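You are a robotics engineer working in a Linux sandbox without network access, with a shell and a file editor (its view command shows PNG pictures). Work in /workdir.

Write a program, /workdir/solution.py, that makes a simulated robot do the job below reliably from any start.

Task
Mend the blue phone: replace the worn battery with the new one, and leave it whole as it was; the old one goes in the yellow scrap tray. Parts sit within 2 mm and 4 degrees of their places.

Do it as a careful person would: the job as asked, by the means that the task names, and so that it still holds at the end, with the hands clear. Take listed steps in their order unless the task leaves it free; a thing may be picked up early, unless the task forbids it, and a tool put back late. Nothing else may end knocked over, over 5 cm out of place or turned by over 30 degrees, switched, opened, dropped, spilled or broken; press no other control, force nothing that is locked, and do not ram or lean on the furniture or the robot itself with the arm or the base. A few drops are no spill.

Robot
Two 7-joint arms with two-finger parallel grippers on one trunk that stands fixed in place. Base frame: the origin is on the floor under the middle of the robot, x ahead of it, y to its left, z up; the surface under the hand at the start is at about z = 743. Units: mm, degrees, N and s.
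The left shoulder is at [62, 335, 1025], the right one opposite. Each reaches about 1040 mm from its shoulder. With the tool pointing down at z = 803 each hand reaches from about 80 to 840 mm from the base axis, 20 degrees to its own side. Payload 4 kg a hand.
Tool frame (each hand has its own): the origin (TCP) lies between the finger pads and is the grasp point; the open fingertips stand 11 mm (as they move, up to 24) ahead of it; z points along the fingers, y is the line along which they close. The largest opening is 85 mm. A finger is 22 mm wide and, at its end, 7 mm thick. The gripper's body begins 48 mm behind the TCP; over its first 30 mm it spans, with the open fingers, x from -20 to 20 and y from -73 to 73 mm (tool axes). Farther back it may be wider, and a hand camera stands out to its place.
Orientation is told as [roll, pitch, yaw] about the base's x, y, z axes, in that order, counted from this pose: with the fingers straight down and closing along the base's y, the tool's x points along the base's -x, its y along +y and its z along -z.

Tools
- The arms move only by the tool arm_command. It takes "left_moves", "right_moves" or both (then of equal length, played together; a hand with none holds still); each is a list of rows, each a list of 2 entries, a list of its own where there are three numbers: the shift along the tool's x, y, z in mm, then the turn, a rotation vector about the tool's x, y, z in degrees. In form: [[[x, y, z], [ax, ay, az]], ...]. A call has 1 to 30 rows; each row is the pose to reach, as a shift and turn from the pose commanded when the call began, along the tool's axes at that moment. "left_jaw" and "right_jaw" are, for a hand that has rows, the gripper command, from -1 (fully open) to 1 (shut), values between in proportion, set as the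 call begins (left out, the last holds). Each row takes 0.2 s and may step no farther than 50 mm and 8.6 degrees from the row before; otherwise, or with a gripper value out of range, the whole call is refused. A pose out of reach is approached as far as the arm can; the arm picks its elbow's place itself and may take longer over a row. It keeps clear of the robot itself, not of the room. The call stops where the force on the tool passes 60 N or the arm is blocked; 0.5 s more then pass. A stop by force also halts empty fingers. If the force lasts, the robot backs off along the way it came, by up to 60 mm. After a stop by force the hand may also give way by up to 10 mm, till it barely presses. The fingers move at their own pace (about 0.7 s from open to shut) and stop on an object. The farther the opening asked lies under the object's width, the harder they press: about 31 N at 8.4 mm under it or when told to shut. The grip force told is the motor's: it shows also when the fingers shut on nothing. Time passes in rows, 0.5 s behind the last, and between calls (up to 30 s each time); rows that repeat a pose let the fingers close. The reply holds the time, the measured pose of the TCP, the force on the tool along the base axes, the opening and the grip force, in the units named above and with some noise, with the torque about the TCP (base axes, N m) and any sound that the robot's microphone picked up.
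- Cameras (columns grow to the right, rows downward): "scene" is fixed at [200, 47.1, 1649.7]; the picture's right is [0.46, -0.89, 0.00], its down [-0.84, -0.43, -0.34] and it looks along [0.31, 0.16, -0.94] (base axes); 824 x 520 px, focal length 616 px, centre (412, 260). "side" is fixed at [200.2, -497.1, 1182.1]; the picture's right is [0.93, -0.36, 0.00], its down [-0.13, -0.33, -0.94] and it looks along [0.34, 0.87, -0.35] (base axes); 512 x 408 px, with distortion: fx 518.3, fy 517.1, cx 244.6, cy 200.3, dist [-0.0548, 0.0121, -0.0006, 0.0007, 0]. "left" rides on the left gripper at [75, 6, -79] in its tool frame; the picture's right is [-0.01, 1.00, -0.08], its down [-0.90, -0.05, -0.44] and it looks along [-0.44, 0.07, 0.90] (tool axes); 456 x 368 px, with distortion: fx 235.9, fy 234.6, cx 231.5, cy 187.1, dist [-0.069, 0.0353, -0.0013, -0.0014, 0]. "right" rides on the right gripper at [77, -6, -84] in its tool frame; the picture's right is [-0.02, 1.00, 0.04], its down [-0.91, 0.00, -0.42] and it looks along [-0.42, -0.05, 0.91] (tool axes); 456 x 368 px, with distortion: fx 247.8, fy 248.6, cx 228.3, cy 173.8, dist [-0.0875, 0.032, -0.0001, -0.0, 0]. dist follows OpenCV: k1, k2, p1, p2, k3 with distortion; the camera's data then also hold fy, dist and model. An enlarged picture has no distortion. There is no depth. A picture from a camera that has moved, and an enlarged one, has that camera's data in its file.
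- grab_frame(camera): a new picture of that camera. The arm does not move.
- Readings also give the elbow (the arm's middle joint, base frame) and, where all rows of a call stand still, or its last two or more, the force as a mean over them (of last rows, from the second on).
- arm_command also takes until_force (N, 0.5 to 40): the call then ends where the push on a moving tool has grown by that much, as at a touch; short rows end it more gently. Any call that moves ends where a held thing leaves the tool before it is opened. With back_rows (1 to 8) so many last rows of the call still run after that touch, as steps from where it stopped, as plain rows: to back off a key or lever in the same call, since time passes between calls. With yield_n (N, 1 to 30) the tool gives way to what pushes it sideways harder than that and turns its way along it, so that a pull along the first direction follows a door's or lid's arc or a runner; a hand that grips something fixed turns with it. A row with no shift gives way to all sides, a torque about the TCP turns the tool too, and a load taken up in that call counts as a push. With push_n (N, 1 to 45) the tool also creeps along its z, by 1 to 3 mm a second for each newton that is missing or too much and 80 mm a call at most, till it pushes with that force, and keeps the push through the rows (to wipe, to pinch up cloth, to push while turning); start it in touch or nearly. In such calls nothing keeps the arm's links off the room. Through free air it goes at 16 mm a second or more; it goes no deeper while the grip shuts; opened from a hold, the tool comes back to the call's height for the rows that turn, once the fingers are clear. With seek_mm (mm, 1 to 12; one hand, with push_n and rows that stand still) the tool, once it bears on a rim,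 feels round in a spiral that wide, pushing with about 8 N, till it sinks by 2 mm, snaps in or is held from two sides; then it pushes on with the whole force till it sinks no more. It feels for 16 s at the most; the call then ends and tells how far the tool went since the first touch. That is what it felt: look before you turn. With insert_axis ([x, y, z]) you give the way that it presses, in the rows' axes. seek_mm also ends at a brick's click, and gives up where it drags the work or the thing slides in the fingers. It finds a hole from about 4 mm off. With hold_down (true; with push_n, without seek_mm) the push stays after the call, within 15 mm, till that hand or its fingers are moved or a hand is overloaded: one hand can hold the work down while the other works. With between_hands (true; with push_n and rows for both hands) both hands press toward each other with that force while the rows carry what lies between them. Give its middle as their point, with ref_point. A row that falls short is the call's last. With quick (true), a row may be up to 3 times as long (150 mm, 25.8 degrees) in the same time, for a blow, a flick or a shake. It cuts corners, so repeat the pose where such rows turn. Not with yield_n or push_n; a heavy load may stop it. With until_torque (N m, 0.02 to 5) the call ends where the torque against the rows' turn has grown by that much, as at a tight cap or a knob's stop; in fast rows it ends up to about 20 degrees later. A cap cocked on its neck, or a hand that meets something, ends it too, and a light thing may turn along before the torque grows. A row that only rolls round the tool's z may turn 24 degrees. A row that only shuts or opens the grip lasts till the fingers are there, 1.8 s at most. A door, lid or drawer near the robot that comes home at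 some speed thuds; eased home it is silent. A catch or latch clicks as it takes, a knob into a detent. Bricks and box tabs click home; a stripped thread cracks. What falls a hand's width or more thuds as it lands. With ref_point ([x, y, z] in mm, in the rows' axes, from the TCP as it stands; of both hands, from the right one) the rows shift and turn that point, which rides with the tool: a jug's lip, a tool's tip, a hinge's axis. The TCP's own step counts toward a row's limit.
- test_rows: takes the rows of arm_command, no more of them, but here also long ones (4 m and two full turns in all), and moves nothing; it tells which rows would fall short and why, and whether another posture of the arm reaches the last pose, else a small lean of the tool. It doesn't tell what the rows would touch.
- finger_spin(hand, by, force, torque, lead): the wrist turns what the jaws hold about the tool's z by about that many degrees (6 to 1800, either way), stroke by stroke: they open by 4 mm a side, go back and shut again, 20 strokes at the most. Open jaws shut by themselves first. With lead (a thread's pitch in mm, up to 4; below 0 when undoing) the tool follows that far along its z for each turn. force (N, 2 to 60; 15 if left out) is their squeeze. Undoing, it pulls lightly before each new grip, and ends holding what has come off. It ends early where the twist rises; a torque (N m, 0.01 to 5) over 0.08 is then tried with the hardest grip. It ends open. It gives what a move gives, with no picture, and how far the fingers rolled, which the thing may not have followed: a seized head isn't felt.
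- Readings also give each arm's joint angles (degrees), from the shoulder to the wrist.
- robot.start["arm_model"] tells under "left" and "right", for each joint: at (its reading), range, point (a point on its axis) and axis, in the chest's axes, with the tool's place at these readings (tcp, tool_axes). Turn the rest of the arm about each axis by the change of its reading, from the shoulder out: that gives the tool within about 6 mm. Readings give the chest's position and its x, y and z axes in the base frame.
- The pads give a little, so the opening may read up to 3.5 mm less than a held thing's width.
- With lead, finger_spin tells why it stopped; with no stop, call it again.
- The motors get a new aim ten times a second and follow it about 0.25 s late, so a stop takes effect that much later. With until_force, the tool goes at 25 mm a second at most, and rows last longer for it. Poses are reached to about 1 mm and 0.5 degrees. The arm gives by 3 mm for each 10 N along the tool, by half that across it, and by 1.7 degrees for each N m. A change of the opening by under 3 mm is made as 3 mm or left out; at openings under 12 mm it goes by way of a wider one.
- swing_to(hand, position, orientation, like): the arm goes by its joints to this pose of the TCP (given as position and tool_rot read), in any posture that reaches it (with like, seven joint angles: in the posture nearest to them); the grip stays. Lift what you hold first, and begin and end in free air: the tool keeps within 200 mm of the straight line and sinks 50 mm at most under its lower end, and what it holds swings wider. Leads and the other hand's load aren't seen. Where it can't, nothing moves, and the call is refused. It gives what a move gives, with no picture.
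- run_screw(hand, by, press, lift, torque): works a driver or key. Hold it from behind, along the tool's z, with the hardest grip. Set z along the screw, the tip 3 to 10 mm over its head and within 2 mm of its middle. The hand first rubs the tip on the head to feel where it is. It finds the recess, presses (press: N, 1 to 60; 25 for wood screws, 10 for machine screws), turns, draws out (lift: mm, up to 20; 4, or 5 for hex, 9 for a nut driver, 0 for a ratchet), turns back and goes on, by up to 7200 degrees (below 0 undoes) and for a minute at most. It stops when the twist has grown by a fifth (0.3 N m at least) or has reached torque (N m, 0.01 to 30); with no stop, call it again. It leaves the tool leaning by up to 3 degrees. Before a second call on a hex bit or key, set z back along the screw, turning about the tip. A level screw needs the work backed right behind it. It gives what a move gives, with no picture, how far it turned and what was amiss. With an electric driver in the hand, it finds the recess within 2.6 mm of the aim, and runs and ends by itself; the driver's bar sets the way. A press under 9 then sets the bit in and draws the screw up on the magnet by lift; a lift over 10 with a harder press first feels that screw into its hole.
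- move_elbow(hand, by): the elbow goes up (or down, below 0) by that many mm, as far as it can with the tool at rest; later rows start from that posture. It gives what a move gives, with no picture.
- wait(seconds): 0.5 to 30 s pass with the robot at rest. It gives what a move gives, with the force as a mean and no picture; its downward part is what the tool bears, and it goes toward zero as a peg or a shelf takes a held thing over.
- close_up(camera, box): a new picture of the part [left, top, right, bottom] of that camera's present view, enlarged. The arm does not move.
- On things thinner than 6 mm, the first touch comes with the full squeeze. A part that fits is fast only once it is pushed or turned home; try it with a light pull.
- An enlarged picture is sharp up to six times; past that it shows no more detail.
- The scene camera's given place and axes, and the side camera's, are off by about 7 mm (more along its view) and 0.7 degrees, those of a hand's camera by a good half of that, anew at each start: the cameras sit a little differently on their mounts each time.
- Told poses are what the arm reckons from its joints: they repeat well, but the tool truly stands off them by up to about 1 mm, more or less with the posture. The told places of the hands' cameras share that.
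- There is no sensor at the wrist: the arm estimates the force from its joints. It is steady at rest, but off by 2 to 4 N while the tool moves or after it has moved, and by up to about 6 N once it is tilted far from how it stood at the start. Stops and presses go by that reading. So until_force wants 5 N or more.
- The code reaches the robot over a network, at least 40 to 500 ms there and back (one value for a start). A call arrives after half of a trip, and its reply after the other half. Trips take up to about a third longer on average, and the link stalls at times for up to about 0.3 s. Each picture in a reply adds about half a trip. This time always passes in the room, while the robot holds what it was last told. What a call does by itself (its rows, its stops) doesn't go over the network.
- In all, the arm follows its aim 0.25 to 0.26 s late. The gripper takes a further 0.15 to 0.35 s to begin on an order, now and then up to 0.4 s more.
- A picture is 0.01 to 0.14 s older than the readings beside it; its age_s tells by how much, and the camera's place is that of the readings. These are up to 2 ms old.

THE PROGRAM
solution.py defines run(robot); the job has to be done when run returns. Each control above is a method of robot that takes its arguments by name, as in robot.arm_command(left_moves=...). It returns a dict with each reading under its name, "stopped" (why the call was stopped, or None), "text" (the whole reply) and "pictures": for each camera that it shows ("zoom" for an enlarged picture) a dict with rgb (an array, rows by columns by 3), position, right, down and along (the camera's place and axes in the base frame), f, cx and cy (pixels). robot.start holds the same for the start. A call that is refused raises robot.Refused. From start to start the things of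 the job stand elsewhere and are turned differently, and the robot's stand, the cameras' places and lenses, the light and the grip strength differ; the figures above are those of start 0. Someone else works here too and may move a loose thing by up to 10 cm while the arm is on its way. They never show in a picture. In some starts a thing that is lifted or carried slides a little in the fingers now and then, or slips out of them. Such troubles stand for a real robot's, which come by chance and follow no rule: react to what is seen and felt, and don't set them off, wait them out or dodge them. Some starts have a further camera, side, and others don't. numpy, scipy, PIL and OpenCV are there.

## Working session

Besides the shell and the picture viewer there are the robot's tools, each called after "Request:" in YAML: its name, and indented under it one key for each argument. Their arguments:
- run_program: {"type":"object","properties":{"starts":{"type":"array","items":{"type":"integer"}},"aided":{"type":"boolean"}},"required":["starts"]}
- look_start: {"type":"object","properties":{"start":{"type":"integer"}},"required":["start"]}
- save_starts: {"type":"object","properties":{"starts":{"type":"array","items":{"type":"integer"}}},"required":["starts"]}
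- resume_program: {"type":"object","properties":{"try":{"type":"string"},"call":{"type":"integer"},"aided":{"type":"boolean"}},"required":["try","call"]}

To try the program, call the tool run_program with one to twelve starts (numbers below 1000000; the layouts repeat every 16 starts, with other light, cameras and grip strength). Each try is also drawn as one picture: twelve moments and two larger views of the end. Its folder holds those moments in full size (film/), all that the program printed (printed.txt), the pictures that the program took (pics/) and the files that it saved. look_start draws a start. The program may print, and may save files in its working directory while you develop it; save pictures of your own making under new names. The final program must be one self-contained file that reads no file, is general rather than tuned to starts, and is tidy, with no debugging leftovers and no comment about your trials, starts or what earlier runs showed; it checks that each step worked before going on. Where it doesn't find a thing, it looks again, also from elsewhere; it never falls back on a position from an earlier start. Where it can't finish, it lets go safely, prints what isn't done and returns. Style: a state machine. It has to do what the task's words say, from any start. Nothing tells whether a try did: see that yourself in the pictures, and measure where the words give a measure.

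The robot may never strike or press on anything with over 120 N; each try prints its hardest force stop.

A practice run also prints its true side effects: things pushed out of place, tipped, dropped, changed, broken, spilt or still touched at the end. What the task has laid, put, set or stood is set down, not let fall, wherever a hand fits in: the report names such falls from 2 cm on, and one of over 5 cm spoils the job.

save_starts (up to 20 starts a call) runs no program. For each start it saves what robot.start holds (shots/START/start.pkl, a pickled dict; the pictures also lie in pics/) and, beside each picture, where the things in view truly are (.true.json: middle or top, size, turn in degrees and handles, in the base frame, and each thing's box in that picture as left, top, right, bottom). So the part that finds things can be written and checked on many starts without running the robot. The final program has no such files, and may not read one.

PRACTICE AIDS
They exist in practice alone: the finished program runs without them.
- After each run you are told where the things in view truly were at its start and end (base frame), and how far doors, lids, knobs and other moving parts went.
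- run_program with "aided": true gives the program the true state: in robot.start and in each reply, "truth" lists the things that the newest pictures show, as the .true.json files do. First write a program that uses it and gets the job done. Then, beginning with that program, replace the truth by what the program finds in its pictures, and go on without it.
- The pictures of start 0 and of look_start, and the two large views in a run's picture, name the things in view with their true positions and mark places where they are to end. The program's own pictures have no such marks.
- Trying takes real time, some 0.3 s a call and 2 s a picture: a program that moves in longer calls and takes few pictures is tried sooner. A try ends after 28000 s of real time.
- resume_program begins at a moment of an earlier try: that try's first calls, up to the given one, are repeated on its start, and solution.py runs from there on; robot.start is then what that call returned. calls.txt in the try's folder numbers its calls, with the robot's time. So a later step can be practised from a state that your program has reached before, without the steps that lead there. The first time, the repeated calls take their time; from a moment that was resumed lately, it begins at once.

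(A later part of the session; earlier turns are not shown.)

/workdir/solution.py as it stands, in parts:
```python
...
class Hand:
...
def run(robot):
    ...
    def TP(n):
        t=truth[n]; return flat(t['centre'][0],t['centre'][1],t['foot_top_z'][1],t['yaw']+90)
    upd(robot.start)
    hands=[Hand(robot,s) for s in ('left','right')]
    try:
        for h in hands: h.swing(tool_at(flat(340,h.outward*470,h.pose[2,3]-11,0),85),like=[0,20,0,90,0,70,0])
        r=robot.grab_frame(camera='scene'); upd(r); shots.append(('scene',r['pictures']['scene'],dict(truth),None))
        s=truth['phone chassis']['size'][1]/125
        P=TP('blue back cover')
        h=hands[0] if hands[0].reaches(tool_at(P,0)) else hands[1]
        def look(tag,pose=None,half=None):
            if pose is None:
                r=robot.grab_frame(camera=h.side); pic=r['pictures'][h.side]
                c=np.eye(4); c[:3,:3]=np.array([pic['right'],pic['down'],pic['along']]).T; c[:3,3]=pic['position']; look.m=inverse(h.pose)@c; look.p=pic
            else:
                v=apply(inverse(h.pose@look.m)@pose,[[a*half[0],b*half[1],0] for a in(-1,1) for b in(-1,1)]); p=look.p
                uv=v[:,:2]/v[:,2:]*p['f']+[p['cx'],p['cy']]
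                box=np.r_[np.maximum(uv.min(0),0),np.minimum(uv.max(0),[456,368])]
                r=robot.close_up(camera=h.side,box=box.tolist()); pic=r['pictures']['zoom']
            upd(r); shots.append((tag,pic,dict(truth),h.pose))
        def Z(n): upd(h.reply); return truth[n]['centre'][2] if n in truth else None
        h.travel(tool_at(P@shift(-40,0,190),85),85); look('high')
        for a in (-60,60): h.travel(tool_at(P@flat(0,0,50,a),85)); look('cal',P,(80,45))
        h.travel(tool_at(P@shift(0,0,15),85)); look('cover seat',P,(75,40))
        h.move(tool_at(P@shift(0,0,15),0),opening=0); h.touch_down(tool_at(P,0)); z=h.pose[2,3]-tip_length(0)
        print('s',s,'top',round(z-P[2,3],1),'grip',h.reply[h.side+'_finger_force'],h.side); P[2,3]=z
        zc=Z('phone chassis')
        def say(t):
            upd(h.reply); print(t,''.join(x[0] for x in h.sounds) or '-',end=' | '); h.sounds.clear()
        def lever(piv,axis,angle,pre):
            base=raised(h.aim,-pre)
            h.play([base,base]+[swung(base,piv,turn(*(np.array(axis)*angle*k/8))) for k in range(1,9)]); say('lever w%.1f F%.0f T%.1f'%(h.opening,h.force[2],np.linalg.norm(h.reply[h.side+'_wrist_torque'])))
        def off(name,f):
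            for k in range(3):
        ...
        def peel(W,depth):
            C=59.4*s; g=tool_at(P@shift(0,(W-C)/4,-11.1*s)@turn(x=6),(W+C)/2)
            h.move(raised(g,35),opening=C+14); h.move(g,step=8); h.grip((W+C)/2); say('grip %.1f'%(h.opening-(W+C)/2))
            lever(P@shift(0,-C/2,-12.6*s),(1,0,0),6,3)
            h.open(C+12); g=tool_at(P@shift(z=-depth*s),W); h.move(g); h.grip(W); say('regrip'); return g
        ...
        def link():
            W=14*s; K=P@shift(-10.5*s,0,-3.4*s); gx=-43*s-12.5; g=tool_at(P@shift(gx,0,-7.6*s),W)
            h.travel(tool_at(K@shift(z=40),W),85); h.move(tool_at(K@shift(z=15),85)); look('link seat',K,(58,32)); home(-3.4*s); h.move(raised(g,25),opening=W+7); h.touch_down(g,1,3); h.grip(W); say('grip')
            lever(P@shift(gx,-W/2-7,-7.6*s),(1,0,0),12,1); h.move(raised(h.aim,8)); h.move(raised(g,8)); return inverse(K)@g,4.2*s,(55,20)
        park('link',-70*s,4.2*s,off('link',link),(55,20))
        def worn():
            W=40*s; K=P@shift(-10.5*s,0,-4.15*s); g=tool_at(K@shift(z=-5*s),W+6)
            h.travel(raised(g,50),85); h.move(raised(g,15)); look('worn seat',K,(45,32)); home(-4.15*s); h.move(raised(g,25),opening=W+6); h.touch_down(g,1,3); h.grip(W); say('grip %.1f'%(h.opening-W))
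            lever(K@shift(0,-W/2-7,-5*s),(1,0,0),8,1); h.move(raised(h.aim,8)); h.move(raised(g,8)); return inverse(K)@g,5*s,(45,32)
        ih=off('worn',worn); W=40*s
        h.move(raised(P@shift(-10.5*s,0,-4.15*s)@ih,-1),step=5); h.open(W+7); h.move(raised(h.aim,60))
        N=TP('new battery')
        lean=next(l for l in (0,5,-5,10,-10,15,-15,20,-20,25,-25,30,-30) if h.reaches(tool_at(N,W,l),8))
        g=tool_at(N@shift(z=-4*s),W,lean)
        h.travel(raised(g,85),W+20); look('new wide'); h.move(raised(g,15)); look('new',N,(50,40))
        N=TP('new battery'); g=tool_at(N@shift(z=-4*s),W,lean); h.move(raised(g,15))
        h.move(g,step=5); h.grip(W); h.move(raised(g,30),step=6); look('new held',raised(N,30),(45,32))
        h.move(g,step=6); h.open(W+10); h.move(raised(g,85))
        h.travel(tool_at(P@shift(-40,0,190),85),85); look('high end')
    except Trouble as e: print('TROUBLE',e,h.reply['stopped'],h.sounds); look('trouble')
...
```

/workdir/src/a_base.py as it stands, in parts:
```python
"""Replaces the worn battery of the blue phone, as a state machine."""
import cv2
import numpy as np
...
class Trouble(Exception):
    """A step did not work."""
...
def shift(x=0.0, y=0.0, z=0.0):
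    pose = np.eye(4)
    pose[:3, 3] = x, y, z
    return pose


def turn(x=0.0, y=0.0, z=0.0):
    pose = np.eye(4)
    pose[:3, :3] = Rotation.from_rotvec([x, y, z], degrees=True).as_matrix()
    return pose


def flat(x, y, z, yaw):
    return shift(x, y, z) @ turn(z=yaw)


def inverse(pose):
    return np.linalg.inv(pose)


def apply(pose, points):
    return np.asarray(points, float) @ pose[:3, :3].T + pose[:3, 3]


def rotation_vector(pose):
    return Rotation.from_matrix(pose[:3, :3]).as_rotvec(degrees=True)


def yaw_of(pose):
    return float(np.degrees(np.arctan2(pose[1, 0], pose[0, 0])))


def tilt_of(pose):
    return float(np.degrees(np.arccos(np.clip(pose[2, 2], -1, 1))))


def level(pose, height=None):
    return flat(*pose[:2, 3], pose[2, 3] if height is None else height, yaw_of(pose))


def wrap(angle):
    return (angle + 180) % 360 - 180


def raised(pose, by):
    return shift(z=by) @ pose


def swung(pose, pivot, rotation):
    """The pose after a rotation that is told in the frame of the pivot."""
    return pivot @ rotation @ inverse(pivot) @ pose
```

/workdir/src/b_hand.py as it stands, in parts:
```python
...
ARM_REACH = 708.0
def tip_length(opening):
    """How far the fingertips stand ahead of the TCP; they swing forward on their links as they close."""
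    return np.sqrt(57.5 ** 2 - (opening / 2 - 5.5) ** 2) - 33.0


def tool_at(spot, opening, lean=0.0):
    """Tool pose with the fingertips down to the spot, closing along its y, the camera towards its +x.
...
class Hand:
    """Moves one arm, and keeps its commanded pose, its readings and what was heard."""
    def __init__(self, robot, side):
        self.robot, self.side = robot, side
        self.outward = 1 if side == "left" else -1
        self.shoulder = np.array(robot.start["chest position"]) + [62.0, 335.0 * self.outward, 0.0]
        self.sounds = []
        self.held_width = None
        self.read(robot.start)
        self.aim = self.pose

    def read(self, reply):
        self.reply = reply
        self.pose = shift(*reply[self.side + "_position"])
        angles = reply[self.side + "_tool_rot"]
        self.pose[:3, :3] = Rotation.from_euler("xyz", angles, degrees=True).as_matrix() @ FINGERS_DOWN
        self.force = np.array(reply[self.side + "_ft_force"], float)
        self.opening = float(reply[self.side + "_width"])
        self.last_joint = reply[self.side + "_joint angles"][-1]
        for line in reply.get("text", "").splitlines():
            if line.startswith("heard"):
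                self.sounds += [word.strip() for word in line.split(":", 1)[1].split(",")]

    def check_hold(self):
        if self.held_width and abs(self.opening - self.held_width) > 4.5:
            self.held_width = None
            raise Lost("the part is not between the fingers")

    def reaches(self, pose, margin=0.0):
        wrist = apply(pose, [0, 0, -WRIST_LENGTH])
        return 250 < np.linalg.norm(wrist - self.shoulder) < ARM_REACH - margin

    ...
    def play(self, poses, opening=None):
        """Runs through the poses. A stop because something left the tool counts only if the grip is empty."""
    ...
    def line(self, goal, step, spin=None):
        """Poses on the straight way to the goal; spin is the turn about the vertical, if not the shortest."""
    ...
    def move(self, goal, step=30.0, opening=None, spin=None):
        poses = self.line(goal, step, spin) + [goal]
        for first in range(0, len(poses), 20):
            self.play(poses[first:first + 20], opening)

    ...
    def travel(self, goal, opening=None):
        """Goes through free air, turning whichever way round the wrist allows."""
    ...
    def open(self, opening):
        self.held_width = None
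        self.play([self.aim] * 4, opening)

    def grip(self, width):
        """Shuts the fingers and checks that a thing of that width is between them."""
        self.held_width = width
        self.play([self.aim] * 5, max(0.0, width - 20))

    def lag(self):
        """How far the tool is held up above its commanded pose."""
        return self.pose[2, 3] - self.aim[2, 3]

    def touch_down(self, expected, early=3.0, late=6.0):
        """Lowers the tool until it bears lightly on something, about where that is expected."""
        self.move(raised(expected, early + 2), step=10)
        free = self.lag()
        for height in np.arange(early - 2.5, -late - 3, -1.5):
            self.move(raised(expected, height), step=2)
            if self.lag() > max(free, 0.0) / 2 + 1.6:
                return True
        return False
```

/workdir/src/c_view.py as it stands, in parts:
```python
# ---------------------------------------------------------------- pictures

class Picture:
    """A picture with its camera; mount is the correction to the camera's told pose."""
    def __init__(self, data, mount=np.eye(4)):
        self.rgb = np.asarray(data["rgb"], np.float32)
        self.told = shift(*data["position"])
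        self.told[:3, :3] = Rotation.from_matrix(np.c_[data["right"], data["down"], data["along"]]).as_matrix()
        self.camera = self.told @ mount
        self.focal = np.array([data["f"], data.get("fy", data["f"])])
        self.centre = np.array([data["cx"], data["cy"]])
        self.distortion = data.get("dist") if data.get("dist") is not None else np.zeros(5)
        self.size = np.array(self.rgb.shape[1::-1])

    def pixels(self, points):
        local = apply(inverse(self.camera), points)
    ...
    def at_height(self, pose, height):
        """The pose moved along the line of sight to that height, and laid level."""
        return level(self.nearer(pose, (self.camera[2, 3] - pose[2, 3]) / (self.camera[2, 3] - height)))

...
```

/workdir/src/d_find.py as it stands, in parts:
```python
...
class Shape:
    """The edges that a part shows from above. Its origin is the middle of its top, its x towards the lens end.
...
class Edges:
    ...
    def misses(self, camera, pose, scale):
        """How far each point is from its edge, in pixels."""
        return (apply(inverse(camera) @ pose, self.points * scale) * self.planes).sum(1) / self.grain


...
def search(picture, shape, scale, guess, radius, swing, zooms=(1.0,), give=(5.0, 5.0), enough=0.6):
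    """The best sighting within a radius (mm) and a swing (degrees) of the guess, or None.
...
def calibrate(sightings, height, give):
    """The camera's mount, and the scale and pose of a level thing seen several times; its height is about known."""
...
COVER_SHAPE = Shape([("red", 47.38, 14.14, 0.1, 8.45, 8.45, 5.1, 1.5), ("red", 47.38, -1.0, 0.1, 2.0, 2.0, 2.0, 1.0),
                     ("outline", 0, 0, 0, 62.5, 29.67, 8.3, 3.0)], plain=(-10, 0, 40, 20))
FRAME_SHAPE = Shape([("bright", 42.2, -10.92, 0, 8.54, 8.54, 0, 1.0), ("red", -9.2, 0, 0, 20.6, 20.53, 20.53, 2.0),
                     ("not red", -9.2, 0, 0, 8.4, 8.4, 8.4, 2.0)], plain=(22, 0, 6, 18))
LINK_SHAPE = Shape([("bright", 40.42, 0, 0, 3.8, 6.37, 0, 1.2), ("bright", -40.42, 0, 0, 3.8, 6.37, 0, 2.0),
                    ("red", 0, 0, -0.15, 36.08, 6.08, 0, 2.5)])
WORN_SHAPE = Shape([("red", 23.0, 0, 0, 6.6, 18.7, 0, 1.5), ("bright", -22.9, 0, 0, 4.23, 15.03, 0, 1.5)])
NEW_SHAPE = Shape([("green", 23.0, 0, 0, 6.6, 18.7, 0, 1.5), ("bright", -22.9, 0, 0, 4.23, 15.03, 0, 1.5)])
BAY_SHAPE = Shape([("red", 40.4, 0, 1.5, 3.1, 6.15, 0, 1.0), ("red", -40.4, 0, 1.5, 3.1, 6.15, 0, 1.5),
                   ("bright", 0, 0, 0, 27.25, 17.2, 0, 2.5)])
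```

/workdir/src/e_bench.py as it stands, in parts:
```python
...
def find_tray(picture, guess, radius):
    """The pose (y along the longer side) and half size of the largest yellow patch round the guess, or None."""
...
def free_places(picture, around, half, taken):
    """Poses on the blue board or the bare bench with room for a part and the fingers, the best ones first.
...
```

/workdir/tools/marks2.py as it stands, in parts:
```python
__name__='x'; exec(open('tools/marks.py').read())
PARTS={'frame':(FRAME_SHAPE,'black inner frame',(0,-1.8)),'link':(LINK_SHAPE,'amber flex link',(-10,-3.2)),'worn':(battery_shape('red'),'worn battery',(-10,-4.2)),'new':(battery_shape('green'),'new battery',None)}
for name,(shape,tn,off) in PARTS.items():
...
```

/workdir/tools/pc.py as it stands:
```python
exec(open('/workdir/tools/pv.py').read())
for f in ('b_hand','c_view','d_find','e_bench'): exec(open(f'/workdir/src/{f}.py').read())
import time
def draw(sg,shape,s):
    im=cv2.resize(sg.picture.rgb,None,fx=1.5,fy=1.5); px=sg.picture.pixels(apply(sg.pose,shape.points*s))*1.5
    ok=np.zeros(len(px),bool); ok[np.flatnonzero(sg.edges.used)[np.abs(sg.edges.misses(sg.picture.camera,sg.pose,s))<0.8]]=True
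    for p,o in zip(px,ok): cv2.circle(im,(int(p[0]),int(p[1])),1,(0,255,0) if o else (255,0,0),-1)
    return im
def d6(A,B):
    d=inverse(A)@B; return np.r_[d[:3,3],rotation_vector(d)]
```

View /workdir/v/c.png

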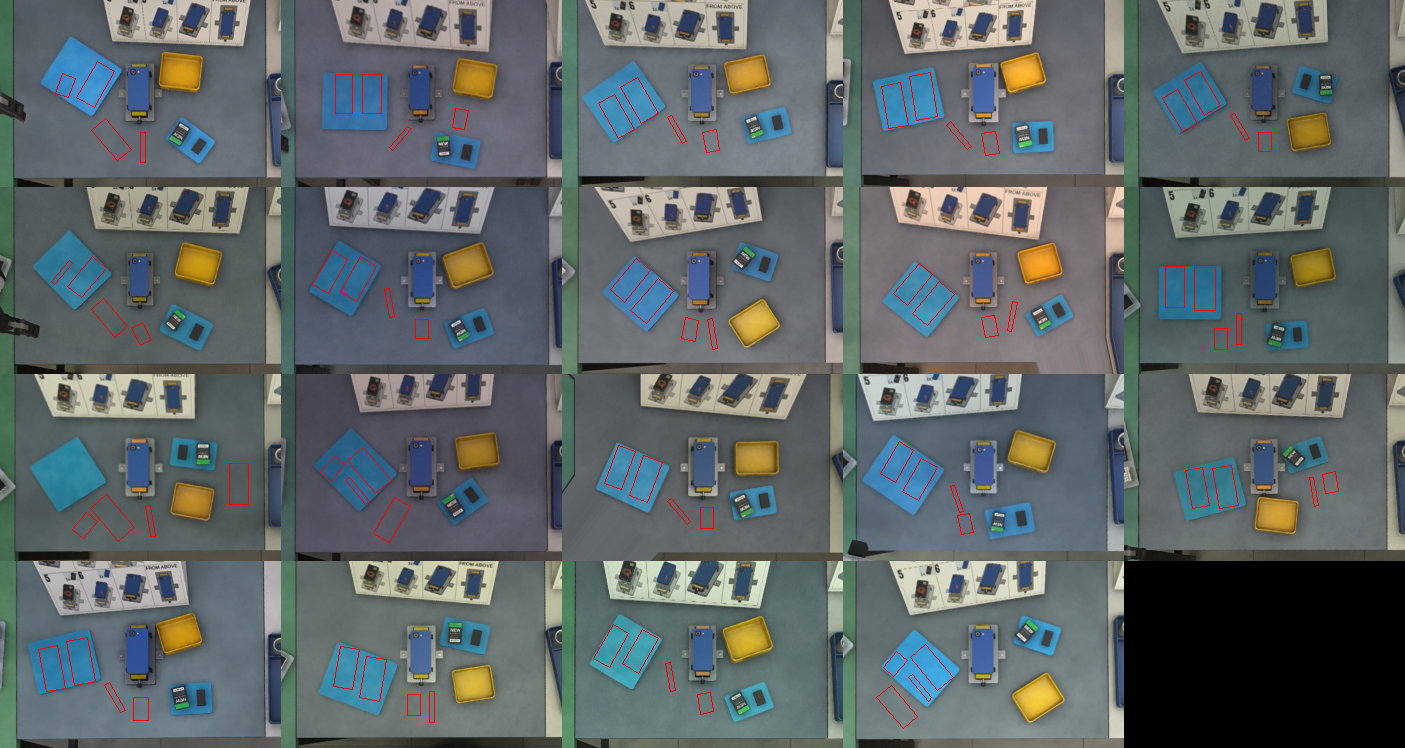

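```bash
cd /workdir && python3 - <<'E'
s=open('src/b_hand.py').read()
s=s[:s.index('    def touch_down(')]+'''    def steer(self, goal, learn=0.7):
        """A short move, corrected sideways and in angle by what the last ones missed."""
        corrected = turn(*self.trim[2:]) @ goal
        corrected[:3, 3] = goal[:3, 3] + (*self.trim[:2], 0)
        self.move(corrected, step=3)
        miss = np.r_[goal[:2, 3] - self.pose[:2, 3], rotation_vector(goal @ inverse(self.pose))]
        self.trim = np.clip(self.trim + learn * miss, -3, 3)

    def descend(self, goal, start=5.0, beyond=0.0):
        """Goes down from start above the goal to beyond it; stops and returns True where the tool bears lightly."""
        self.move(raised(goal, start + 3), step=10)
        self.trim = np.zeros(5)
        self.steer(raised(goal, start))
        height, lags = start, [self.lag()]
        while height + np.mean(lags) > 0.2 - beyond:
            height = max(height - (1.5 if height < 6 else 2.5), -beyond - np.mean(lags))
            self.steer(raised(goal, height))
            if self.lag() > np.median(lags) + 2.2:
                LOG.append('touch %s %.1f at %.1f F%.0f' % (np.round(lags, 1), self.lag(), self.pose[2, 3] - goal[2, 3], self.force[2]))  #dev
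                self.slack = self.lag() - np.median(lags)
                return True
            lags.append(self.lag())
        LOG.append('free %s miss %s' % (np.round(lags, 1), d6(goal, self.pose)))  #dev
        return False

    def ease(self):
        """Takes most of the push out of a touch."""
        self.move(raised(self.aim, max(self.lag() - 1.0, 0.0)), step=4)

    def press(self, force, travel=2.5):
        """Pushes straight down on what the tool touches, until that snaps home, sinks too far or bears the force."""
        self.sounds.clear()
        start, depth = self.pose, self.lag()
        while depth < 45 and self.force[2] < force and start[2, 3] - self.pose[2, 3] < travel:
            depth += 2.0
            self.steer(raised(start, -depth), learn=np.array([0.7, 0.7, 0, 0, 0.3]))
            if "snap" in self.sounds:
                break
        say('press F%.0f %s' % (self.force[2], d6(level(start), level(self.pose), 4)), self)  #dev
        self.ease()
        return "snap" in self.sounds


'''
s=s.replace("                self.slack = self.lag() - np.median(lags)\n","").replace("np.mean(lags)","np.median(lags)")
s=s.replace("        self.held_width = None\n        self.read(robot.start)","        self.held_width = None\n        self.trim = np.zeros(5)\n        self.read(robot.start)")
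s=s.replace("""line.split(":", 1)[1].split(",")]
""","""line.split(":", 1)[1].split(",")]
                HEARD.extend(word.strip() for word in line.split(":", 1)[1].split(","))  #dev
""")
open('src/b_hand.py','w').write(s)
s=open('src/c_view.py').read()
s+='''class Eye:
    """The camera that rides on a hand."""

    def __init__(self, hand):
        self.hand, self.robot = hand, hand.robot
        self.mount = np.eye(4)
        self.view = self.wide()
        self.on_tool = inverse(hand.pose) @ self.view.told

    def rest(self):
        self.hand.read(self.robot.wait(seconds=0.5))
        self.hand.check_hold()

    def wide(self):
        self.rest()
        return Picture(self.robot.grab_frame(camera=self.hand.side)["pictures"][self.hand.side], self.mount)

    def close(self, pose, half):
        """An enlarged picture of a rectangle round the pose."""
        self.view.camera = self.hand.pose @ self.on_tool @ self.mount
        corners = self.view.pixels(apply(pose, [[x * half[0], y * half[1], 0] for x in (-1, 1) for y in (-1, 1)]))
        low, high = np.maximum(corners.min(0), 0), np.minimum(corners.max(0), self.view.size)
        if min(high - low) < 30:
            return self.wide()
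        self.rest()
        reply = self.robot.close_up(camera=self.hand.side, box=np.r_[low, high].tolist())
        return Picture(reply["pictures"]["zoom"], self.mount)


'''
s=s.replace("        self.size = np.array(self.rgb.shape[1::-1])\n","        self.size = np.array(self.rgb.shape[1::-1])\n        keep(data, mount)  #dev\n")
open('src/c_view.py','w').write(s)
E
cat > src/dev_head.py <<'E'
import pickle  #dev
LOG, HEARD, PICS, OUT = [], [], [], []  #dev
def d6(A, B, n=6):  #dev
    d = inverse(A) @ B; v = np.r_[d[:3, 3], rotation_vector(d)]  #dev
    return '(' + ' '.join('%.1f' % x for x in (v if n == 6 else v[[0, 1, 2, 5]])).replace('-0.0', '0').replace('0.', '.') + ')'  #dev
def say(text, hand=None):  #dev
    text += ''.join(' *' + h for h in HEARD); HEARD.clear(); LOG.append('#%d ' % len(PICS) + text)  #dev
def keep(data, mount): PICS.append((LOG[-1] if LOG else '', data, mount))  #dev
E
cat > src/f_job.py <<'E'
# ---------------------------------------------------------------- the job

BENCH_HEIGHT = 743.0    # roughly; the true height is found by touch
PHONE_HEIGHT = 37.0     # of the closed phone's top over the bench
TRAY_RIM = 22.0
TRAY_FLOOR = 3.5
WIDE_OPEN = 85.0
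LEANS = (0, 5, -5, 10, -10, 15, -15, 20, -20, 25, -25, 30, -30, 35, 40)
HAND_HULL = [[100, 0, -81], [0, 73, -60], [0, -73, -60], [60, 0, -300], [-60, 0, -300]]


class Part:
    """A part of the phone. Its seat (x, z) is told from the closed phone's top, its grip (x, depth) from its own."""

    def __init__(self, name, shape, scale, size, seat, grip, below=None, snaps=True):
        self.name, self.shape, self.below, self.snaps = name, shape, below, snaps
        self.length, self.width, self.thickness = np.multiply(size, scale)
        self.half = np.array([self.length, self.width]) / 2
        self.seat = shift(seat[0] * scale, 0, seat[1] * scale)
        self.grip = shift(grip[0] * scale, 0, -grip[1] * scale)
        self.pose = None        # where it was last seen
        self.in_tool = None     # how it lies in the fingers
        self.fast = False       # whether it sticks in its seat
        self.pulls = 0


def offset(target, pose):
    """How far the pose is off the target: sideways and upwards (mm), in turn and in tilt (degrees)."""
    miss = inverse(target) @ pose
    return np.hypot(*miss[:2, 3]), miss[2, 3], abs(yaw_of(miss)), tilt_of(miss)


class Job:
    """Each state is a method that returns the next state; moves lists which part has still to go where."""

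    def __init__(self, robot):
        self.robot = robot
        self.hands = [Hand(robot, side) for side in ("left", "right")]
        self.hand = None
        self.moves = None
        self.troubles = 0

    def run(self):
        state = self.survey
        while state:
            say('== ' + state.__name__ + (' ' + self.part.name + '>' + self.moves[0][1] if self.moves else ''))  #dev
            try:
                state = state()
            except (Trouble, self.robot.Refused) as trouble:
                say('TROUBLE %s' % trouble)  #dev
                print(f"{state.__name__}: {trouble}")
                self.troubles += 1
                state = None if state == self.give_up else self.recover if self.troubles < 12 else self.give_up

    @property
    def part(self):
        return self.moves[0][0]

    @property
    def place(self):
        return self.moves[0][1]

    # ------------------------------------------------------------ states: getting ready

    def survey(self):
        """Finds the phone, the new battery and the tray with a fixed camera, and chooses the arm."""
        for hand in self.hands:
            self.stand_aside(hand)
        for picture in self.fixed_views():
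            guess = flat(600, 0, BENCH_HEIGHT + PHONE_HEIGHT, 0)
            cover = search(picture, COVER_SHAPE, 1, guess, 480, 180, (0.93, 1, 1.07), (100, 1))
            if cover:
                break
        else:
            raise Trouble("the phone is not to be seen")
        self.set_phone(picture.at_height(cover.pose, guess[2, 3]))
        self.overview, self.overview_phone = picture, level(self.phone, self.bench)
        battery = search(picture, NEW_SHAPE, 1, level(self.phone, self.bench + 18), 350, 180, (0.95, 1.05), (100, 1))
        tray = find_tray(picture, level(self.phone, self.bench + TRAY_RIM), 380)
        self.battery_guess = picture.at_height(battery.pose, self.bench + 18) if battery else self.phone
        self.tray = tray[0] if tray else self.phone

        def strain(hand):
            farthest = max(np.linalg.norm(p[:2, 3] - hand.shoulder[:2]) for p in (self.battery_guess, self.tray))
            return not hand.reaches(tool_at(self.phone, 0)), farthest > ARM_REACH + 140

        self.hand = min(self.hands, key=strain)
        self.eye = Eye(self.hand)
        return self.measure

    def measure(self):
        """Looks at the cover from several sides and touches it: that gives its pose, its size and the camera's mount."""
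        hand, seen_at = self.hand, self.phone
        self.overlook(self.phone)
        picture = self.eye.wide()
        sightings = [search(picture, COVER_SHAPE, 1, self.phone, 80, 15, (0.9, 0.95, 1, 1.05, 1.1), (50, 2))]
        for yaw, height in ((-60, 60), (60, 60), (0, 18)):
            if not sightings[-1]:
                break
            pose = calibrate(sightings, self.phone[2, 3], 10)[2]
            self.go(self.stance(pose @ flat(0, 0, height, yaw), WIDE_OPEN), WIDE_OPEN)
            sightings.append(search(self.eye.close(pose, (85, 50)), COVER_SHAPE, 1, pose, 25, 5,
                                    (0.85, 0.9, 0.95, 1, 1.05, 1.1, 1.15), (50, 2)))
        if not sightings[-1]:
            raise Trouble("the hand's camera does not show the cover")
        pose = calibrate(sightings, self.phone[2, 3], 10)[2]
        if not self.touch(pose, 12, 15):
            raise Trouble("the cover is not where it was seen")
        self.eye.mount, self.scale, pose = calibrate(sightings, hand.pose[2, 3] - tip_length(0), 0.02)
        say('cal s%.3f %s %s mount %s res %s grip %.0f' % (self.scale, hand.side, d6(np.eye(4), pose, 4), d6(np.eye(4), self.eye.mount), np.round([np.median(abs(g.edges.misses(g.picture.told @ self.eye.mount, pose, self.scale))) for g in sightings], 2), hand.reply[hand.side + '_finger_force']))  #dev
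        self.set_phone(pose)
        self.holder = pose
        self.plan_moves(pose @ inverse(seen_at))
        return self.locate

    def set_phone(self, pose):
        self.phone = pose
        self.bench = pose[2, 3] - PHONE_HEIGHT
        self.ahead = flat(*pose[:2, 3], self.bench, (yaw_of(pose) + 45) % 90 - 45)

    def plan_moves(self, correction):
        scale = self.scale
        self.bay = Part("battery bay", BAY_SHAPE, scale, (90, 40, 3.5), (-10.2, -9.1), (0, 0))
        self.worn = Part("worn battery", WORN_SHAPE, scale, (62.4, 40, 4.9), (-10.2, -4.2), (0, 4.2), self.bay, False)
        self.new = Part("new battery", NEW_SHAPE, scale, (62.4, 40, 4.9), (-10.2, -4.2), (0, 4.2), self.bay, False)
        self.link = Part("flex link", LINK_SHAPE, scale, (90, 14, 4.4), (-10.2, -3.2), (-46, 3.7), self.worn)
        self.frame = Part("inner frame", FRAME_SHAPE, scale, (120.6, 55, 7.3), (0, -1.8), (0, 5.8), self.link)
        self.cover = Part("back cover", COVER_SHAPE, scale, (125, 59.4, 9.1), (0, 0), (0, 6.2), self.frame)
        for part in (self.bay, self.worn, self.link, self.frame, self.cover):
            part.pose, part.fast = self.phone @ part.seat, True
        self.new.pose, self.tray = correction @ self.battery_guess, correction @ self.tray
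        self.taken = {}
        self.moves = [(self.cover, "bench"), (self.frame, "bench"), (self.link, "bench"), (self.worn, "tray"),
                      (self.bay, "stays"),
                      (self.new, "seat"), (self.link, "seat"), (self.frame, "seat"), (self.cover, "seat")]

    # ------------------------------------------------------------ states: taking a part up

    def locate(self):
        """Finds the part; if it sticks in the phone, the phone has first to sit firmly in its holder."""
        part = self.part
        self.find(part)
        if not part.fast:
            return self.pick
        aside, up, twist, tilt = offset(self.holder @ part.seat, part.pose)
        say('seat %s' % d6(self.holder @ part.seat, part.pose))  #dev
        if self.place != "seat" and (aside > 2.2 or up > 2 or twist > 1.8 or tilt > 1.8):
            self.moves.insert(0, (self.with_chassis(part), "holder"))
            raise Trouble("the phone has shifted in its holder")
        if up > 0.45:
            self.touch(part.pose, 3, 5)
            self.hand.press(45)
            self.find(part)
        if self.place == "stays":
            self.phone = level(part.pose @ inverse(part.seat), self.phone[2, 3])
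            self.link.below = self.new
            return self.next_move
        return self.loosen

    def with_chassis(self, top):
        """The whole phone as one part, known by what lies uppermost in it."""
        x, z = top.seat[[0, 2], 3] / self.scale
        whole = Part("phone", top.shape, self.scale, (125, 59.4, 12.6 + z), (x, z), (-x, 12.3 + z))
        whole.pose, whole.in_tool = top.pose, top.in_tool
        top.pose, top.fast = self.holder @ top.seat, True
        return whole

    def pick(self):
        self.grasp(self.part, self.grasp_pose(self.part))
        return self.lift

    def loosen(self):
        """Frees the part while a finger holds the chassis down, since the holder lets go of that easily."""
        part = self.part
        part.pulls += 1
        if part is self.cover:
            self.pry_cover(1 if part.pulls % 2 else -1)
        elif part is self.frame:
            self.rock_frame()
        else:
            self.lever_out(part, 1 if part.pulls % 2 else -1)
        return self.lift

    def pry_cover(self, side):
        """With the hand rolled, one pad grips the chassis and the other the cover; rolling on parts them."""
        hand, cover = self.hand, self.cover
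        seam = level(cover.pose) @ shift(z=-cover.thickness)
        self.grasp(cover, tool_at(seam @ turn(x=4 * side), cover.width))
        say('grip %.1f' % (hand.opening - cover.width))  #dev
        start = raised(hand.aim, 0 if "pop" in hand.sounds else -4)
        for angle in np.arange(1.5, 9):
            hand.move(swung(start, seam, turn(x=angle * side)))
            say('pry %.1f F%.0f T%.1f' % (angle, hand.force[2], np.linalg.norm(hand.reply[hand.side + '_wrist_torque'])))  #dev
            if "pop" in hand.sounds:
                break
        hand.move(swung(raised(start, 4), seam, turn(x=2 * side)))
        hand.open(cover.width + 10)
        hand.steer(self.grasp_pose(cover))
        hand.grip(cover.width)

    def rock_frame(self):
        """The fingers lean back, so that their corners stand on the chassis and their pads roll the frame up."""
        hand, frame = self.hand, self.frame
        tips = level(frame.pose) @ shift(z=0.9 - frame.thickness)
        self.grasp(frame, tool_at(tips, frame.width))
        say('grip %.1f' % (hand.opening - frame.width))  #dev
        start = hand.aim
        for angle in range(4, 25, 4):
            if "pop" in hand.sounds:
                break
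            hand.move(raised(swung(start, tips, turn(y=-angle)), -6), step=3)
            say('rock %.1f F%.0f T%.1f' % (angle, hand.force[2], np.linalg.norm(hand.reply[hand.side + '_wrist_torque'])))  #dev

    def lever_out(self, part, side):
        """The fingertips stand on the floor beside the part, and the hand rolls over one of them."""
        hand = self.hand
        floor = level(part.pose) @ shift(part.grip[0, 3], 0, -part.thickness)
        self.grasp(part, tool_at(floor, part.width + 7), beyond=4)
        say('grip %.1f' % (hand.opening - part.width))  #dev
        upright, start = hand.pose, hand.aim
        pivot = floor @ shift(y=-side * (part.width / 2 + 7))
        angle = side * (12 if part is self.link else 7)
        hand.play([swung(start, pivot, turn(x=angle * k / 8)) for k in range(1, 9)])
        say('lever F%.0f' % hand.force[2])  #dev
        hand.move(raised(hand.aim, 9), step=3)
        hand.move(raised(upright, 9))
        part.pose = raised(part.pose, 9)

    def lift(self):
        """Raises the part just clear of the phone, and makes sure that the rest of the phone has stayed."""
        hand, part = self.hand, self.part
        from_seat = part.below and offset(self.phone @ part.seat, part.pose)[0] < 4
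        part.in_tool = inverse(hand.pose) @ part.pose
        hand.move(raised(hand.aim, hand.lag() + max(self.carrying_height(part) - part.pose[2, 3], 6)), step=3)
        self.see_held(part, (0, -6, 6, -12))
        say('held %s' % d6(inverse(part.in_tool), tool_at(part.grip, part.width)))  #dev
        if from_seat and not self.rest_has_stayed(part):
            print(f"the whole phone came up with the {part.name}; putting it back")
            self.moves.insert(0, (self.with_chassis(part), "holder"))
        else:
            part.fast = False
        self.taken.pop(part, None)
        return self.carry

    def rest_has_stayed(self, part):
        expected = self.phone @ part.below.seat
        mark = Shape([part.below.shape.first_mark])
        away = {self.link: (0, 28), self.worn: (-20, 0), self.new: (-20, 0)}.get(part, (-40, 0))
        self.hand.move(shift(*self.phone[:2, :2] @ away) @ self.hand.aim, step=10)
        seen = search(self.eye.close(expected, part.below.half + 10), mark, self.scale, expected, 7, 3, give=(1, 0.5))
        say('rest %s' % (seen and '%.2f %s' % (seen.support, d6(expected, seen.pose, 4))))  #dev
        return seen is not None and abs(offset(expected, seen.pose)[1]) < 5

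    # ------------------------------------------------------------ states: putting it down

    def carry(self):
        if self.place == "seat" and not self.suits_seat(self.part):
            self.moves.insert(0, (self.part, "bench"))
        return {"bench": self.park, "tray": self.scrap}.get(self.place, self.insert)

    def suits_seat(self, part):
        """Whether the part, as it lies in the fingers, can be brought all the way into its seat."""
        reach = tip_length(part.width)
        corners = apply(inverse(part.in_tool), [[-9, 0, reach], [9, 0, reach]])
        along = corners[:, 0].mean() - part.grip[0, 3]
        return (-8 < along < (3 if part is self.link else 8) and corners[:, 2].min() > -part.thickness - 1.0
                and self.usable(self.target(part) @ inverse(part.in_tool), -5))

    def park(self):
        hand, part = self.hand, self.part
        around = level(self.phone, self.bench)
        taken = [(inverse(around) @ pose, half) for pose, half in self.taken.values()]
        for spot in free_places(self.overview, self.overview_phone, part.half, taken):
            target = around @ spot @ shift(z=part.thickness) @ turn(z=180 * (part.in_tool[0, 0] < 0))
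            if self.usable(target @ inverse(part.in_tool)) and self.usable(tool_at(around @ spot, 0)):
                break
        else:
            raise Trouble("there is no room on the bench")
        self.hover(part, target)
        touched = hand.descend(target @ inverse(part.in_tool), 28, 8)
        if not touched or (hand.pose @ part.in_tool)[2, 3] > target[2, 3] + 12:
            self.taken[len(self.taken)] = target, part.half
            raise Trouble("that place on the bench is not free")
        self.release(part)
        self.taken[part] = level(part.pose), part.half
        return self.next_move

    def scrap(self):
        hand, part = self.hand, self.part
        self.hover(part, self.tray_target(part))
        self.see_tray()
        target = self.tray_target(part)
        self.hover(part, target)
        touched = hand.descend(target @ inverse(part.in_tool), 25, 8)
        if not touched or (hand.pose @ part.in_tool)[2, 3] > target[2, 3] + 8:
            raise Trouble("the battery does not reach the tray's floor")
        self.release(part)
        return self.check_tray

    def tray_target(self, part):
        """The part in the middle of the tray, lying across it and tipped as little as the arm's reach allows."""
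        for lean in LEANS:
            for yaw in sorted((0, 180), key=lambda a: abs(wrap(yaw_of(self.tray) + a - yaw_of(part.pose)))):
                height = TRAY_FLOOR + part.thickness + part.half[0] * abs(np.sin(np.radians(lean)))
                target = level(self.tray, self.bench + height) @ turn(z=yaw) @ turn(y=-lean)
                if self.usable(target @ inverse(part.in_tool)):
                    return target
        raise Trouble("the tray is out of reach")

    def check_tray(self):
        self.overlook(self.tray)
        picture = self.eye.wide()
        tray = find_tray(picture, self.tray, 200)
        battery = search(picture, WORN_SHAPE, self.scale, level(self.worn.pose), 130, 180)
        if not tray or not battery:
            raise Trouble("the worn battery is not to be seen in the tray")
        self.tray, self.worn.pose = tray[0], battery.pose
        say('in tray %s' % d6(level(self.tray, self.bench), battery.pose))  #dev
        inside = np.all(np.abs((inverse(self.tray) @ battery.pose)[:2, 3]) < tray[1] - 15)
        if not inside or battery.pose[2, 3] > self.bench + 18 or tilt_of(battery.pose) > 12:
            raise Trouble("the worn battery does not lie in the tray")
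        return self.next_move

    def target(self, part):
        if self.place == "holder":
            return self.holder @ part.seat
        if part is self.cover:
            return level(self.frame.pose, self.phone[2, 3])
        return self.phone @ part.seat

    def insert(self):
        """Lowers the part into its seat, watched by the camera; where it stays high, tries a little to each side."""
        hand, part = self.hand, self.part
        target = self.target(part)
        self.hover(part, target)
        nudges = [(0, 0), (0.6, 0), (-0.6, 0), (0, 0.6), (0, -0.6), (0.6, 0.6), (-0.6, -0.6), (0.6, -0.6), (-0.6, 0.6)]
        for _ in range(9):
            aim = target @ shift(*nudges[0])
            hand.descend(aim @ inverse(part.in_tool), part.thickness + 2, 5)
            self.see_held(part)
            say('insert %s' % d6(target, part.pose))  #dev
            aside, up, twist, tilt = offset(aim, part.pose)
            is_down = up < (1.7 if part.snaps else 1.2) and tilt < (4 if part is self.link else 1.5)
            is_true = aside < 0.6 and twist < 0.6
            if is_down and (is_true or part not in (self.link, self.frame)):
                part.fast = hand.press(30 if part.snaps else 12, 2.0)
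                break
            if is_true:
                nudges.pop(0)
            hand.move(raised(hand.aim, hand.lag() + 5), step=3)
            self.see_held(part)
        else:
            hand.descend(target @ inverse(part.in_tool), part.thickness + 2, 5)
        self.release(part)
        return self.fasten

    def fasten(self):
        """Presses the part home with the fingertips, and checks how it sits."""
        part = self.part
        self.check_seat(part, 2.0)
        self.touch(part.pose, 3, 5)
        while self.hand.press(45 if part.snaps else 30):
            part.fast = self.place == "seat"
        self.check_seat(part, 0.8)
        return self.next_move

    def check_seat(self, part, proud):
        self.find(part)
        say('sits %s' % d6(self.phone @ part.seat, part.pose))  #dev
        aside, up, twist, tilt = offset(self.target(part), part.pose)
        if aside > (2.0 if self.place == "holder" else 1.3) or up > proud or twist > 1.8 or tilt > 1.8:
            raise Trouble(f"the {part.name} does not sit right")

    def next_move(self):
        part, place = self.moves.pop(0)
        if place != "holder":
            self.troubles = 0
        elif self.part.pulls >= 6:
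            return self.give_up
        return self.locate if self.moves else self.finish

    def finish(self):
        self.withdraw()
        print("The battery is replaced, the phone is closed and the worn battery lies in the tray.")

    # ------------------------------------------------------------ states: when something went wrong

    def recover(self):
        if self.hand:
            self.rise()
        if not self.moves:
            return self.survey if self.moves is None else None
        if self.hand.held_width:
            if self.part.in_tool is not None:
                self.part.pose = self.hand.pose @ self.part.in_tool
            return self.lift
        self.part.in_tool = None
        return self.locate

    def give_up(self):
        if self.moves is None:
            print("Not done: the phone has not been opened.")
        else:
            print("Not done: " + ", ".join(f"{part.name} to the {place}" for part, place in self.moves if place != "stays"))
        if self.hand and self.hand.held_width:
            self.hand.descend(self.hand.pose, 0, self.hand.pose[2, 3] - self.bench)
            self.hand.open(self.hand.opening + 8)
        if self.hand:
            self.withdraw()

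    # ------------------------------------------------------------ moving about

    def usable(self, tool, margin=5.0):
        """Whether the arm reaches the pose, and the hand keeps off the leaflet that leans back behind the phone."""
        hull = apply(inverse(self.ahead) @ tool, HAND_HULL)
        return self.hand.reaches(tool, margin) and np.all(hull[:, 0] - 0.3 * hull[:, 2] < 105 - margin)

    def stance(self, spot, opening):
        """The tool over the spot, leaning only as far as it must."""
        for lean in LEANS:
            if self.usable(tool_at(spot, opening, lean), 0):
                return tool_at(spot, opening, lean)
        raise Trouble("that place is out of reach")

    def grasp_pose(self, part):
        """A grip across the part, either way round, that also serves to put it in its seat."""
        pose = part.pose if tilt_of(part.pose) > 2.5 else level(part.pose)
        ways = (0,) if part is self.link else (0, 180)
        grips = sorted(((way, lean) for way in ways for lean in LEANS), key=lambda g: abs(g[1]) + g[0] / 15)
        grips = [tool_at(part.grip @ turn(z=way), part.width, lean) for way, lean in grips]
        grips = [grip for grip in grips if self.usable(pose @ grip)]
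        if not grips:
            raise Trouble(f"the {part.name} is out of reach")
        return pose @ next((grip for grip in grips if self.usable(self.phone @ part.seat @ grip)), grips[0])

    def carrying_height(self, part):
        return self.phone[2, 3] + part.thickness + 7

    def tips(self, tool):
        return apply(tool, [0, 0, tip_length(self.hand.opening)])

    def rise(self):
        missing = self.phone[2, 3] + 8 - self.tips(self.hand.aim)[2]
        if missing > 0:
            self.hand.move(raised(self.hand.aim, missing), step=8)

    def go(self, tool, opening=None):
        """Brings the tool to the pose over the top of everything on the bench; the fingers get longer as they close."""
        hand = self.hand
        self.rise()
        hand.move(raised(hand.aim, max(0, self.phone[2, 3] + 33 - hand.aim[2, 3])))
        hand.travel(raised(tool, max(0, self.phone[2, 3] + 33 - tool[2, 3])), opening)
        hand.move(tool, step=10)

    def hover(self, part, target):
        """Carries the part to above the target, low so that it would not fall far, and sees how it lies now."""
        dip = part.half[0] * np.sin(np.radians(tilt_of(target)))
        self.hand.travel(raised(target, self.carrying_height(part) + dip - target[2, 3]) @ inverse(part.in_tool))
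        self.see_held(part)

    def overlook(self, pose, aside=(0, 0)):
        """Brings the camera high above the pose, or as near to that as the arm reaches."""
        spot = flat(*pose[:2, 3], self.bench + 190, yaw_of(self.ahead)) @ shift(aside[0] - 45, aside[1])
        home = np.r_[self.hand.shoulder[:2] + (350, 0) - spot[:2, 3], 0]
        for share in np.linspace(0, 1, 30):
            tool = tool_at(shift(*home * share) @ spot, WIDE_OPEN, 15)
            if self.usable(tool, 15):
                return self.go(tool, None if self.hand.held_width else WIDE_OPEN)

    def stand_aside(self, hand):
        spot = flat(340, hand.outward * (470 + 40 * (self.troubles % 3)), BENCH_HEIGHT + 285, 0)
        hand.swing(tool_at(spot, WIDE_OPEN), like=[0, 20, 0, 90, 0, 70, 0])

    def withdraw(self):
        self.overlook(self.ahead @ shift(-120))

    def grasp(self, part, tool, beyond=0.0):
        hand = self.hand
        room = 7 if part.fast and part.width < 50 else 11
        self.go(raised(tool, part.thickness + 12), part.width + room)
        hand.descend(tool, part.thickness + 2, beyond)
        hand.sounds.clear()
        part.in_tool = None
        hand.grip(part.width)

    def release(self, part):
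        """Lets go, and makes sure that the part stays behind and does not cling to a finger."""
        hand = self.hand
        hand.ease()
        down, part.pose = hand.aim, hand.pose @ part.in_tool
        height, part.in_tool = part.pose[2, 3], None
        hand.open(hand.opening + 6)
        for _ in range(10):
            hand.move(raised(down, 12), step=4)
            seen = self.see(part, level(part.pose), 12, 8, (0.92, 1, 1.1))
            say('released %s' % (seen and d6(part.pose, seen.pose)))  #dev
            if not seen or seen.pose[2, 3] < height + 3:
                part.pose = seen.pose if seen else part.pose
                return
            hand.move(down, step=4)

    # ------------------------------------------------------------ looking

    def see(self, part, guess, radius, swing, zooms=(1.0,)):
        picture = self.eye.close(guess, part.half + radius + 4)
        return search(picture, part.shape, self.scale, guess, radius, swing, zooms)

    def see_held(self, part, tips=(0, -6, 6)):
        """Measures how the part lies in the fingers; it may have slid or tipped there."""
        part.pose = self.hand.pose @ part.in_tool
        picture = self.eye.close(part.pose, part.half + 12)
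        for tip in tips:
            guess = swung(part.pose, part.pose @ part.grip, turn(y=tip))
            seen = search(picture, part.shape, self.scale, guess, 12, 3, (0.96, 1, 1.04), enough=0.75)
            if seen:
                part.pose, part.in_tool = seen.pose, inverse(self.hand.pose) @ seen.pose
                return
        say('NOT SEEN HELD')  #dev

    def fixed_views(self):
        for camera in ("scene", "side"):
            if camera in self.robot.start["pictures"]:
                yield Picture(self.robot.grab_frame(camera=camera)["pictures"][camera])

    def wider_views(self, pose):
        """Pictures of the pose's surroundings, from one place after another."""
        for aside in ((0, 0), (-60, 110), (-60, -110)):
            self.overlook(pose, aside)
            yield self.eye.wide()
        self.stand_aside(self.hand)
        yield from self.fixed_views()

    def look_at(self, part):
        """Measures the part from close above where it is thought to lie; tells whether it is there."""
        for _ in range(3):
            tool = self.grasp_pose(part)
            spot = part.pose[:3, 3] + (0, 0, max(15, self.bench + 30 - part.pose[2, 3]))
            tool[:3, 3] += spot - apply(tool, [0, 0, tip_length(WIDE_OPEN)])
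            if offset(self.phone, part.pose)[0] < 150:
                tool = raised(tool, max(0, self.phone[2, 3] + 8 - spot[2]))
            self.go(tool, WIDE_OPEN)
            seen = self.see(part, part.pose, 14, 10, (0.94, 1, 1.06))
            if not seen:
                return False
            aside, up, twist, _ = offset(part.pose, seen.pose)
            part.pose = seen.pose
            if aside < 5 and abs(up) < 5 and twist < 5:
                break
        return True

    def find(self, part):
        if self.look_at(part):
            return
        print(f"looking for the {part.name}")
        around = level(part.pose, self.bench + 15)
        for picture in self.wider_views(around):
            swing = 90 if part is self.link else 180
            seen = search(picture, part.shape, self.scale, around, 260, swing, (0.96, 1.02, 1.1), (30, 15))
            say('search %s' % (seen and '%.2f %s' % (seen.support, d6(self.phone, seen.pose))))  #dev
            if seen and self.bench - 15 < seen.pose[2, 3] < self.phone[2, 3] + 25:
                part.pose = seen.pose
                if self.look_at(part):
                    return
        raise Trouble(f"the {part.name} is not to be found")

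    def see_tray(self):
        """Makes sure of the tray's place, from above it and else from farther off."""
        for picture in itertools.chain([self.eye.wide()], self.wider_views(self.tray)):
            tray = find_tray(picture, self.tray, 220)
            say('tray %s' % (tray and '%s %s' % (d6(self.tray, tray[0], 4), tray[1].round())))  #dev
            if tray and tray[1][0] > 42 and tray[1][1] > 52:
                self.tray = tray[0]
                return
        raise Trouble("the tray is not to be found")


def run(robot):
    try:  #dev
        return Job(robot).run()  #dev
    finally:  #dev
        say('end'); open('log.txt', 'w').write('\n'.join(LOG) + '\n'); pickle.dump(PICS, open('pics.pkl', 'wb'))  #dev
    Job(robot).run()
E
sed -i 's/^import cv2$/import itertools\n\nimport cv2/' src/a_base.py
cat > build.sh <<'E'
#!/bin/bash
# ./build.sh [final]
cd /workdir
cat src/a_base.py src/dev_head.py src/b_hand.py src/c_view.py src/d_find.py src/e_bench.py src/f_job.py > solution.py
[ "$1" = final ] && sed -i '/#dev$/d' solution.py
python3 -c "exec(open('solution.py').read())" && wc -l solution.py
E
chmod +x build.sh; ./build.sh; sed -i "s/('b_hand'/('dev_head','b_hand'/" tools/pc.py
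```

```text
1183 solution.py
```

Request:
run_program:
  starts: [0,5]

```text
start 0: the program crashed; ended at 45 s after 29 calls; force stops 0; side effects: none; picture: runs/032_start0/film.png
truly, at the start (base frame, mm): new battery middle [437.0, 132.0, 758.0], turned 69.0 degrees; phone chassis middle [539.0, 270.0, 772.0], turned -80.0 degrees; blue back cover middle [539.0, 270.0, 775.0], turned -80.0 degrees; scrap top [616.0, 161.0, 747.0], turned -86.0 degrees; blue parts board middle [556.0, 450.0, 746.0], turned -113.0 degrees; small battery board middle [427.0, 98.0, 750.0], turned -116.0 degrees; blue cleaning caddy middle [546.0, -221.0, 765.0], turned -76.0 degrees; white keymat middle [452.0, 712.0, 759.0], turned -56.0 degrees; yellow scrap tray middle [616.0, 161.0, 756.0], turned -86.0 degrees; clear screen lens middle [506.0, 748.0, 757.0], turned -56.0 degrees; silver arrow pad middle [407.0, 771.0, 759.0], turned -56.0 degrees
truly, at the end (base frame, mm): new battery middle [437.0, 132.0, 758.0], turned 69.0 degrees; phone chassis middle [539.0, 270.0, 772.0], turned -80.0 degrees; blue back cover middle [539.0, 270.0, 775.0], turned -80.0 degrees; scrap top [616.0, 161.0, 747.0], turned -86.0 degrees; yellow scrap tray middle [616.0, 161.0, 756.0], turned -86.0 degrees; blue parts board middle [556.0, 450.0, 746.0], turned -113.0 degrees; small battery board middle [427.0, 98.0, 750.0], turned -116.0 degrees; leaflet middle [792.0, 199.0, 866.0], turned -82.0 degrees; blue cleaning caddy middle [546.0, -221.0, 765.0], turned -76.0 degrees
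Traceback (most recent call last):
  File "solution.py", line 1180, in run
    return Job(robot).run()  #dev
           ~~~~~~~~~~~~~~^^
  File "solution.py", line 649, in run
    state = state()
  File "solution.py", line 708, in measure
    if not self.touch(pose, 12, 15):
           ^^^^^^^^^^
AttributeError: 'Job' object has no attribute 'touch'

start 5: the program crashed; ended at 45 s after 29 calls; force stops 0; side effects: none; picture: runs/032_start5/film.png
truly, at the start (base frame, mm): new battery middle [617.0, 18.0, 749.0], turned -94.0 degrees; phone chassis middle [558.0, 120.0, 762.0], turned -91.0 degrees; blue back cover middle [558.0, 120.0, 766.0], turned -91.0 degrees; scrap top [463.0, -33.0, 737.0], turned -82.0 degrees; blue parts board middle [488.0, 311.0, 736.0], turned -112.0 degrees; yellow scrap tray middle [463.0, -33.0, 745.0], turned -82.0 degrees; small display middle [541.0, 546.0, 748.0], turned -121.0 degrees; small battery board middle [612.0, -12.0, 740.0], turned -103.0 degrees; blue cleaning caddy middle [516.0, -371.0, 752.0], turned -78.0 degrees; clear screen lens middle [487.0, 579.0, 748.0], turned -121.0 degrees; white keymat middle [432.0, 612.0, 749.0], turned -121.0 degrees; red front cover middle [551.0, 631.0, 744.0], turned -121.0 degrees; leaflet middle [815.0, 104.0, 860.0], turned -96.0 degrees; wide parts board middle [526.0, 644.0, 739.0], turned -121.0 degrees; silver arrow pad middle [469.0, 680.0, 749.0], turned -121.0 degrees; green main board middle [589.0, 694.0, 747.0], turned -121.0 degrees
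truly, at the end (base frame, mm): new battery middle [617.0, 18.0, 749.0], turned -94.0 degrees; phone chassis middle [558.0, 120.0, 762.0], turned -91.0 degrees; blue back cover middle [558.0, 120.0, 766.0], turned -91.0 degrees; scrap top [463.0, -33.0, 737.0], turned -82.0 degrees; small battery board middle [612.0, -12.0, 740.0], turned -103.0 degrees; yellow scrap tray middle [463.0, -33.0, 745.0], turned -82.0 degrees; blue parts board middle [488.0, 311.0, 736.0], turned -112.0 degrees; leaflet middle [815.0, 104.0, 860.0], turned -96.0 degrees; blue cleaning caddy middle [516.0, -371.0, 752.0], turned -78.0 degrees; white spray bottle middle [642.0, -521.0, 789.0], turned -91.0 degrees; small wooden rack middle [612.0, -586.0, 771.0], turned -91.0 degrees; small display middle [541.0, 546.0, 748.0], turned -121.0 degrees
Traceback (most recent call last):
  File "solution.py", line 1180, in run
    return Job(robot).run()  #dev
           ~~~~~~~~~~~~~~^^
  File "solution.py", line 649, in run
    state = state()
  File "solution.py", line 708, in measure
    if not self.touch(pose, 12, 15):
           ^^^^^^^^^^
AttributeError: 'Job' object has no attribute 'touch'
```

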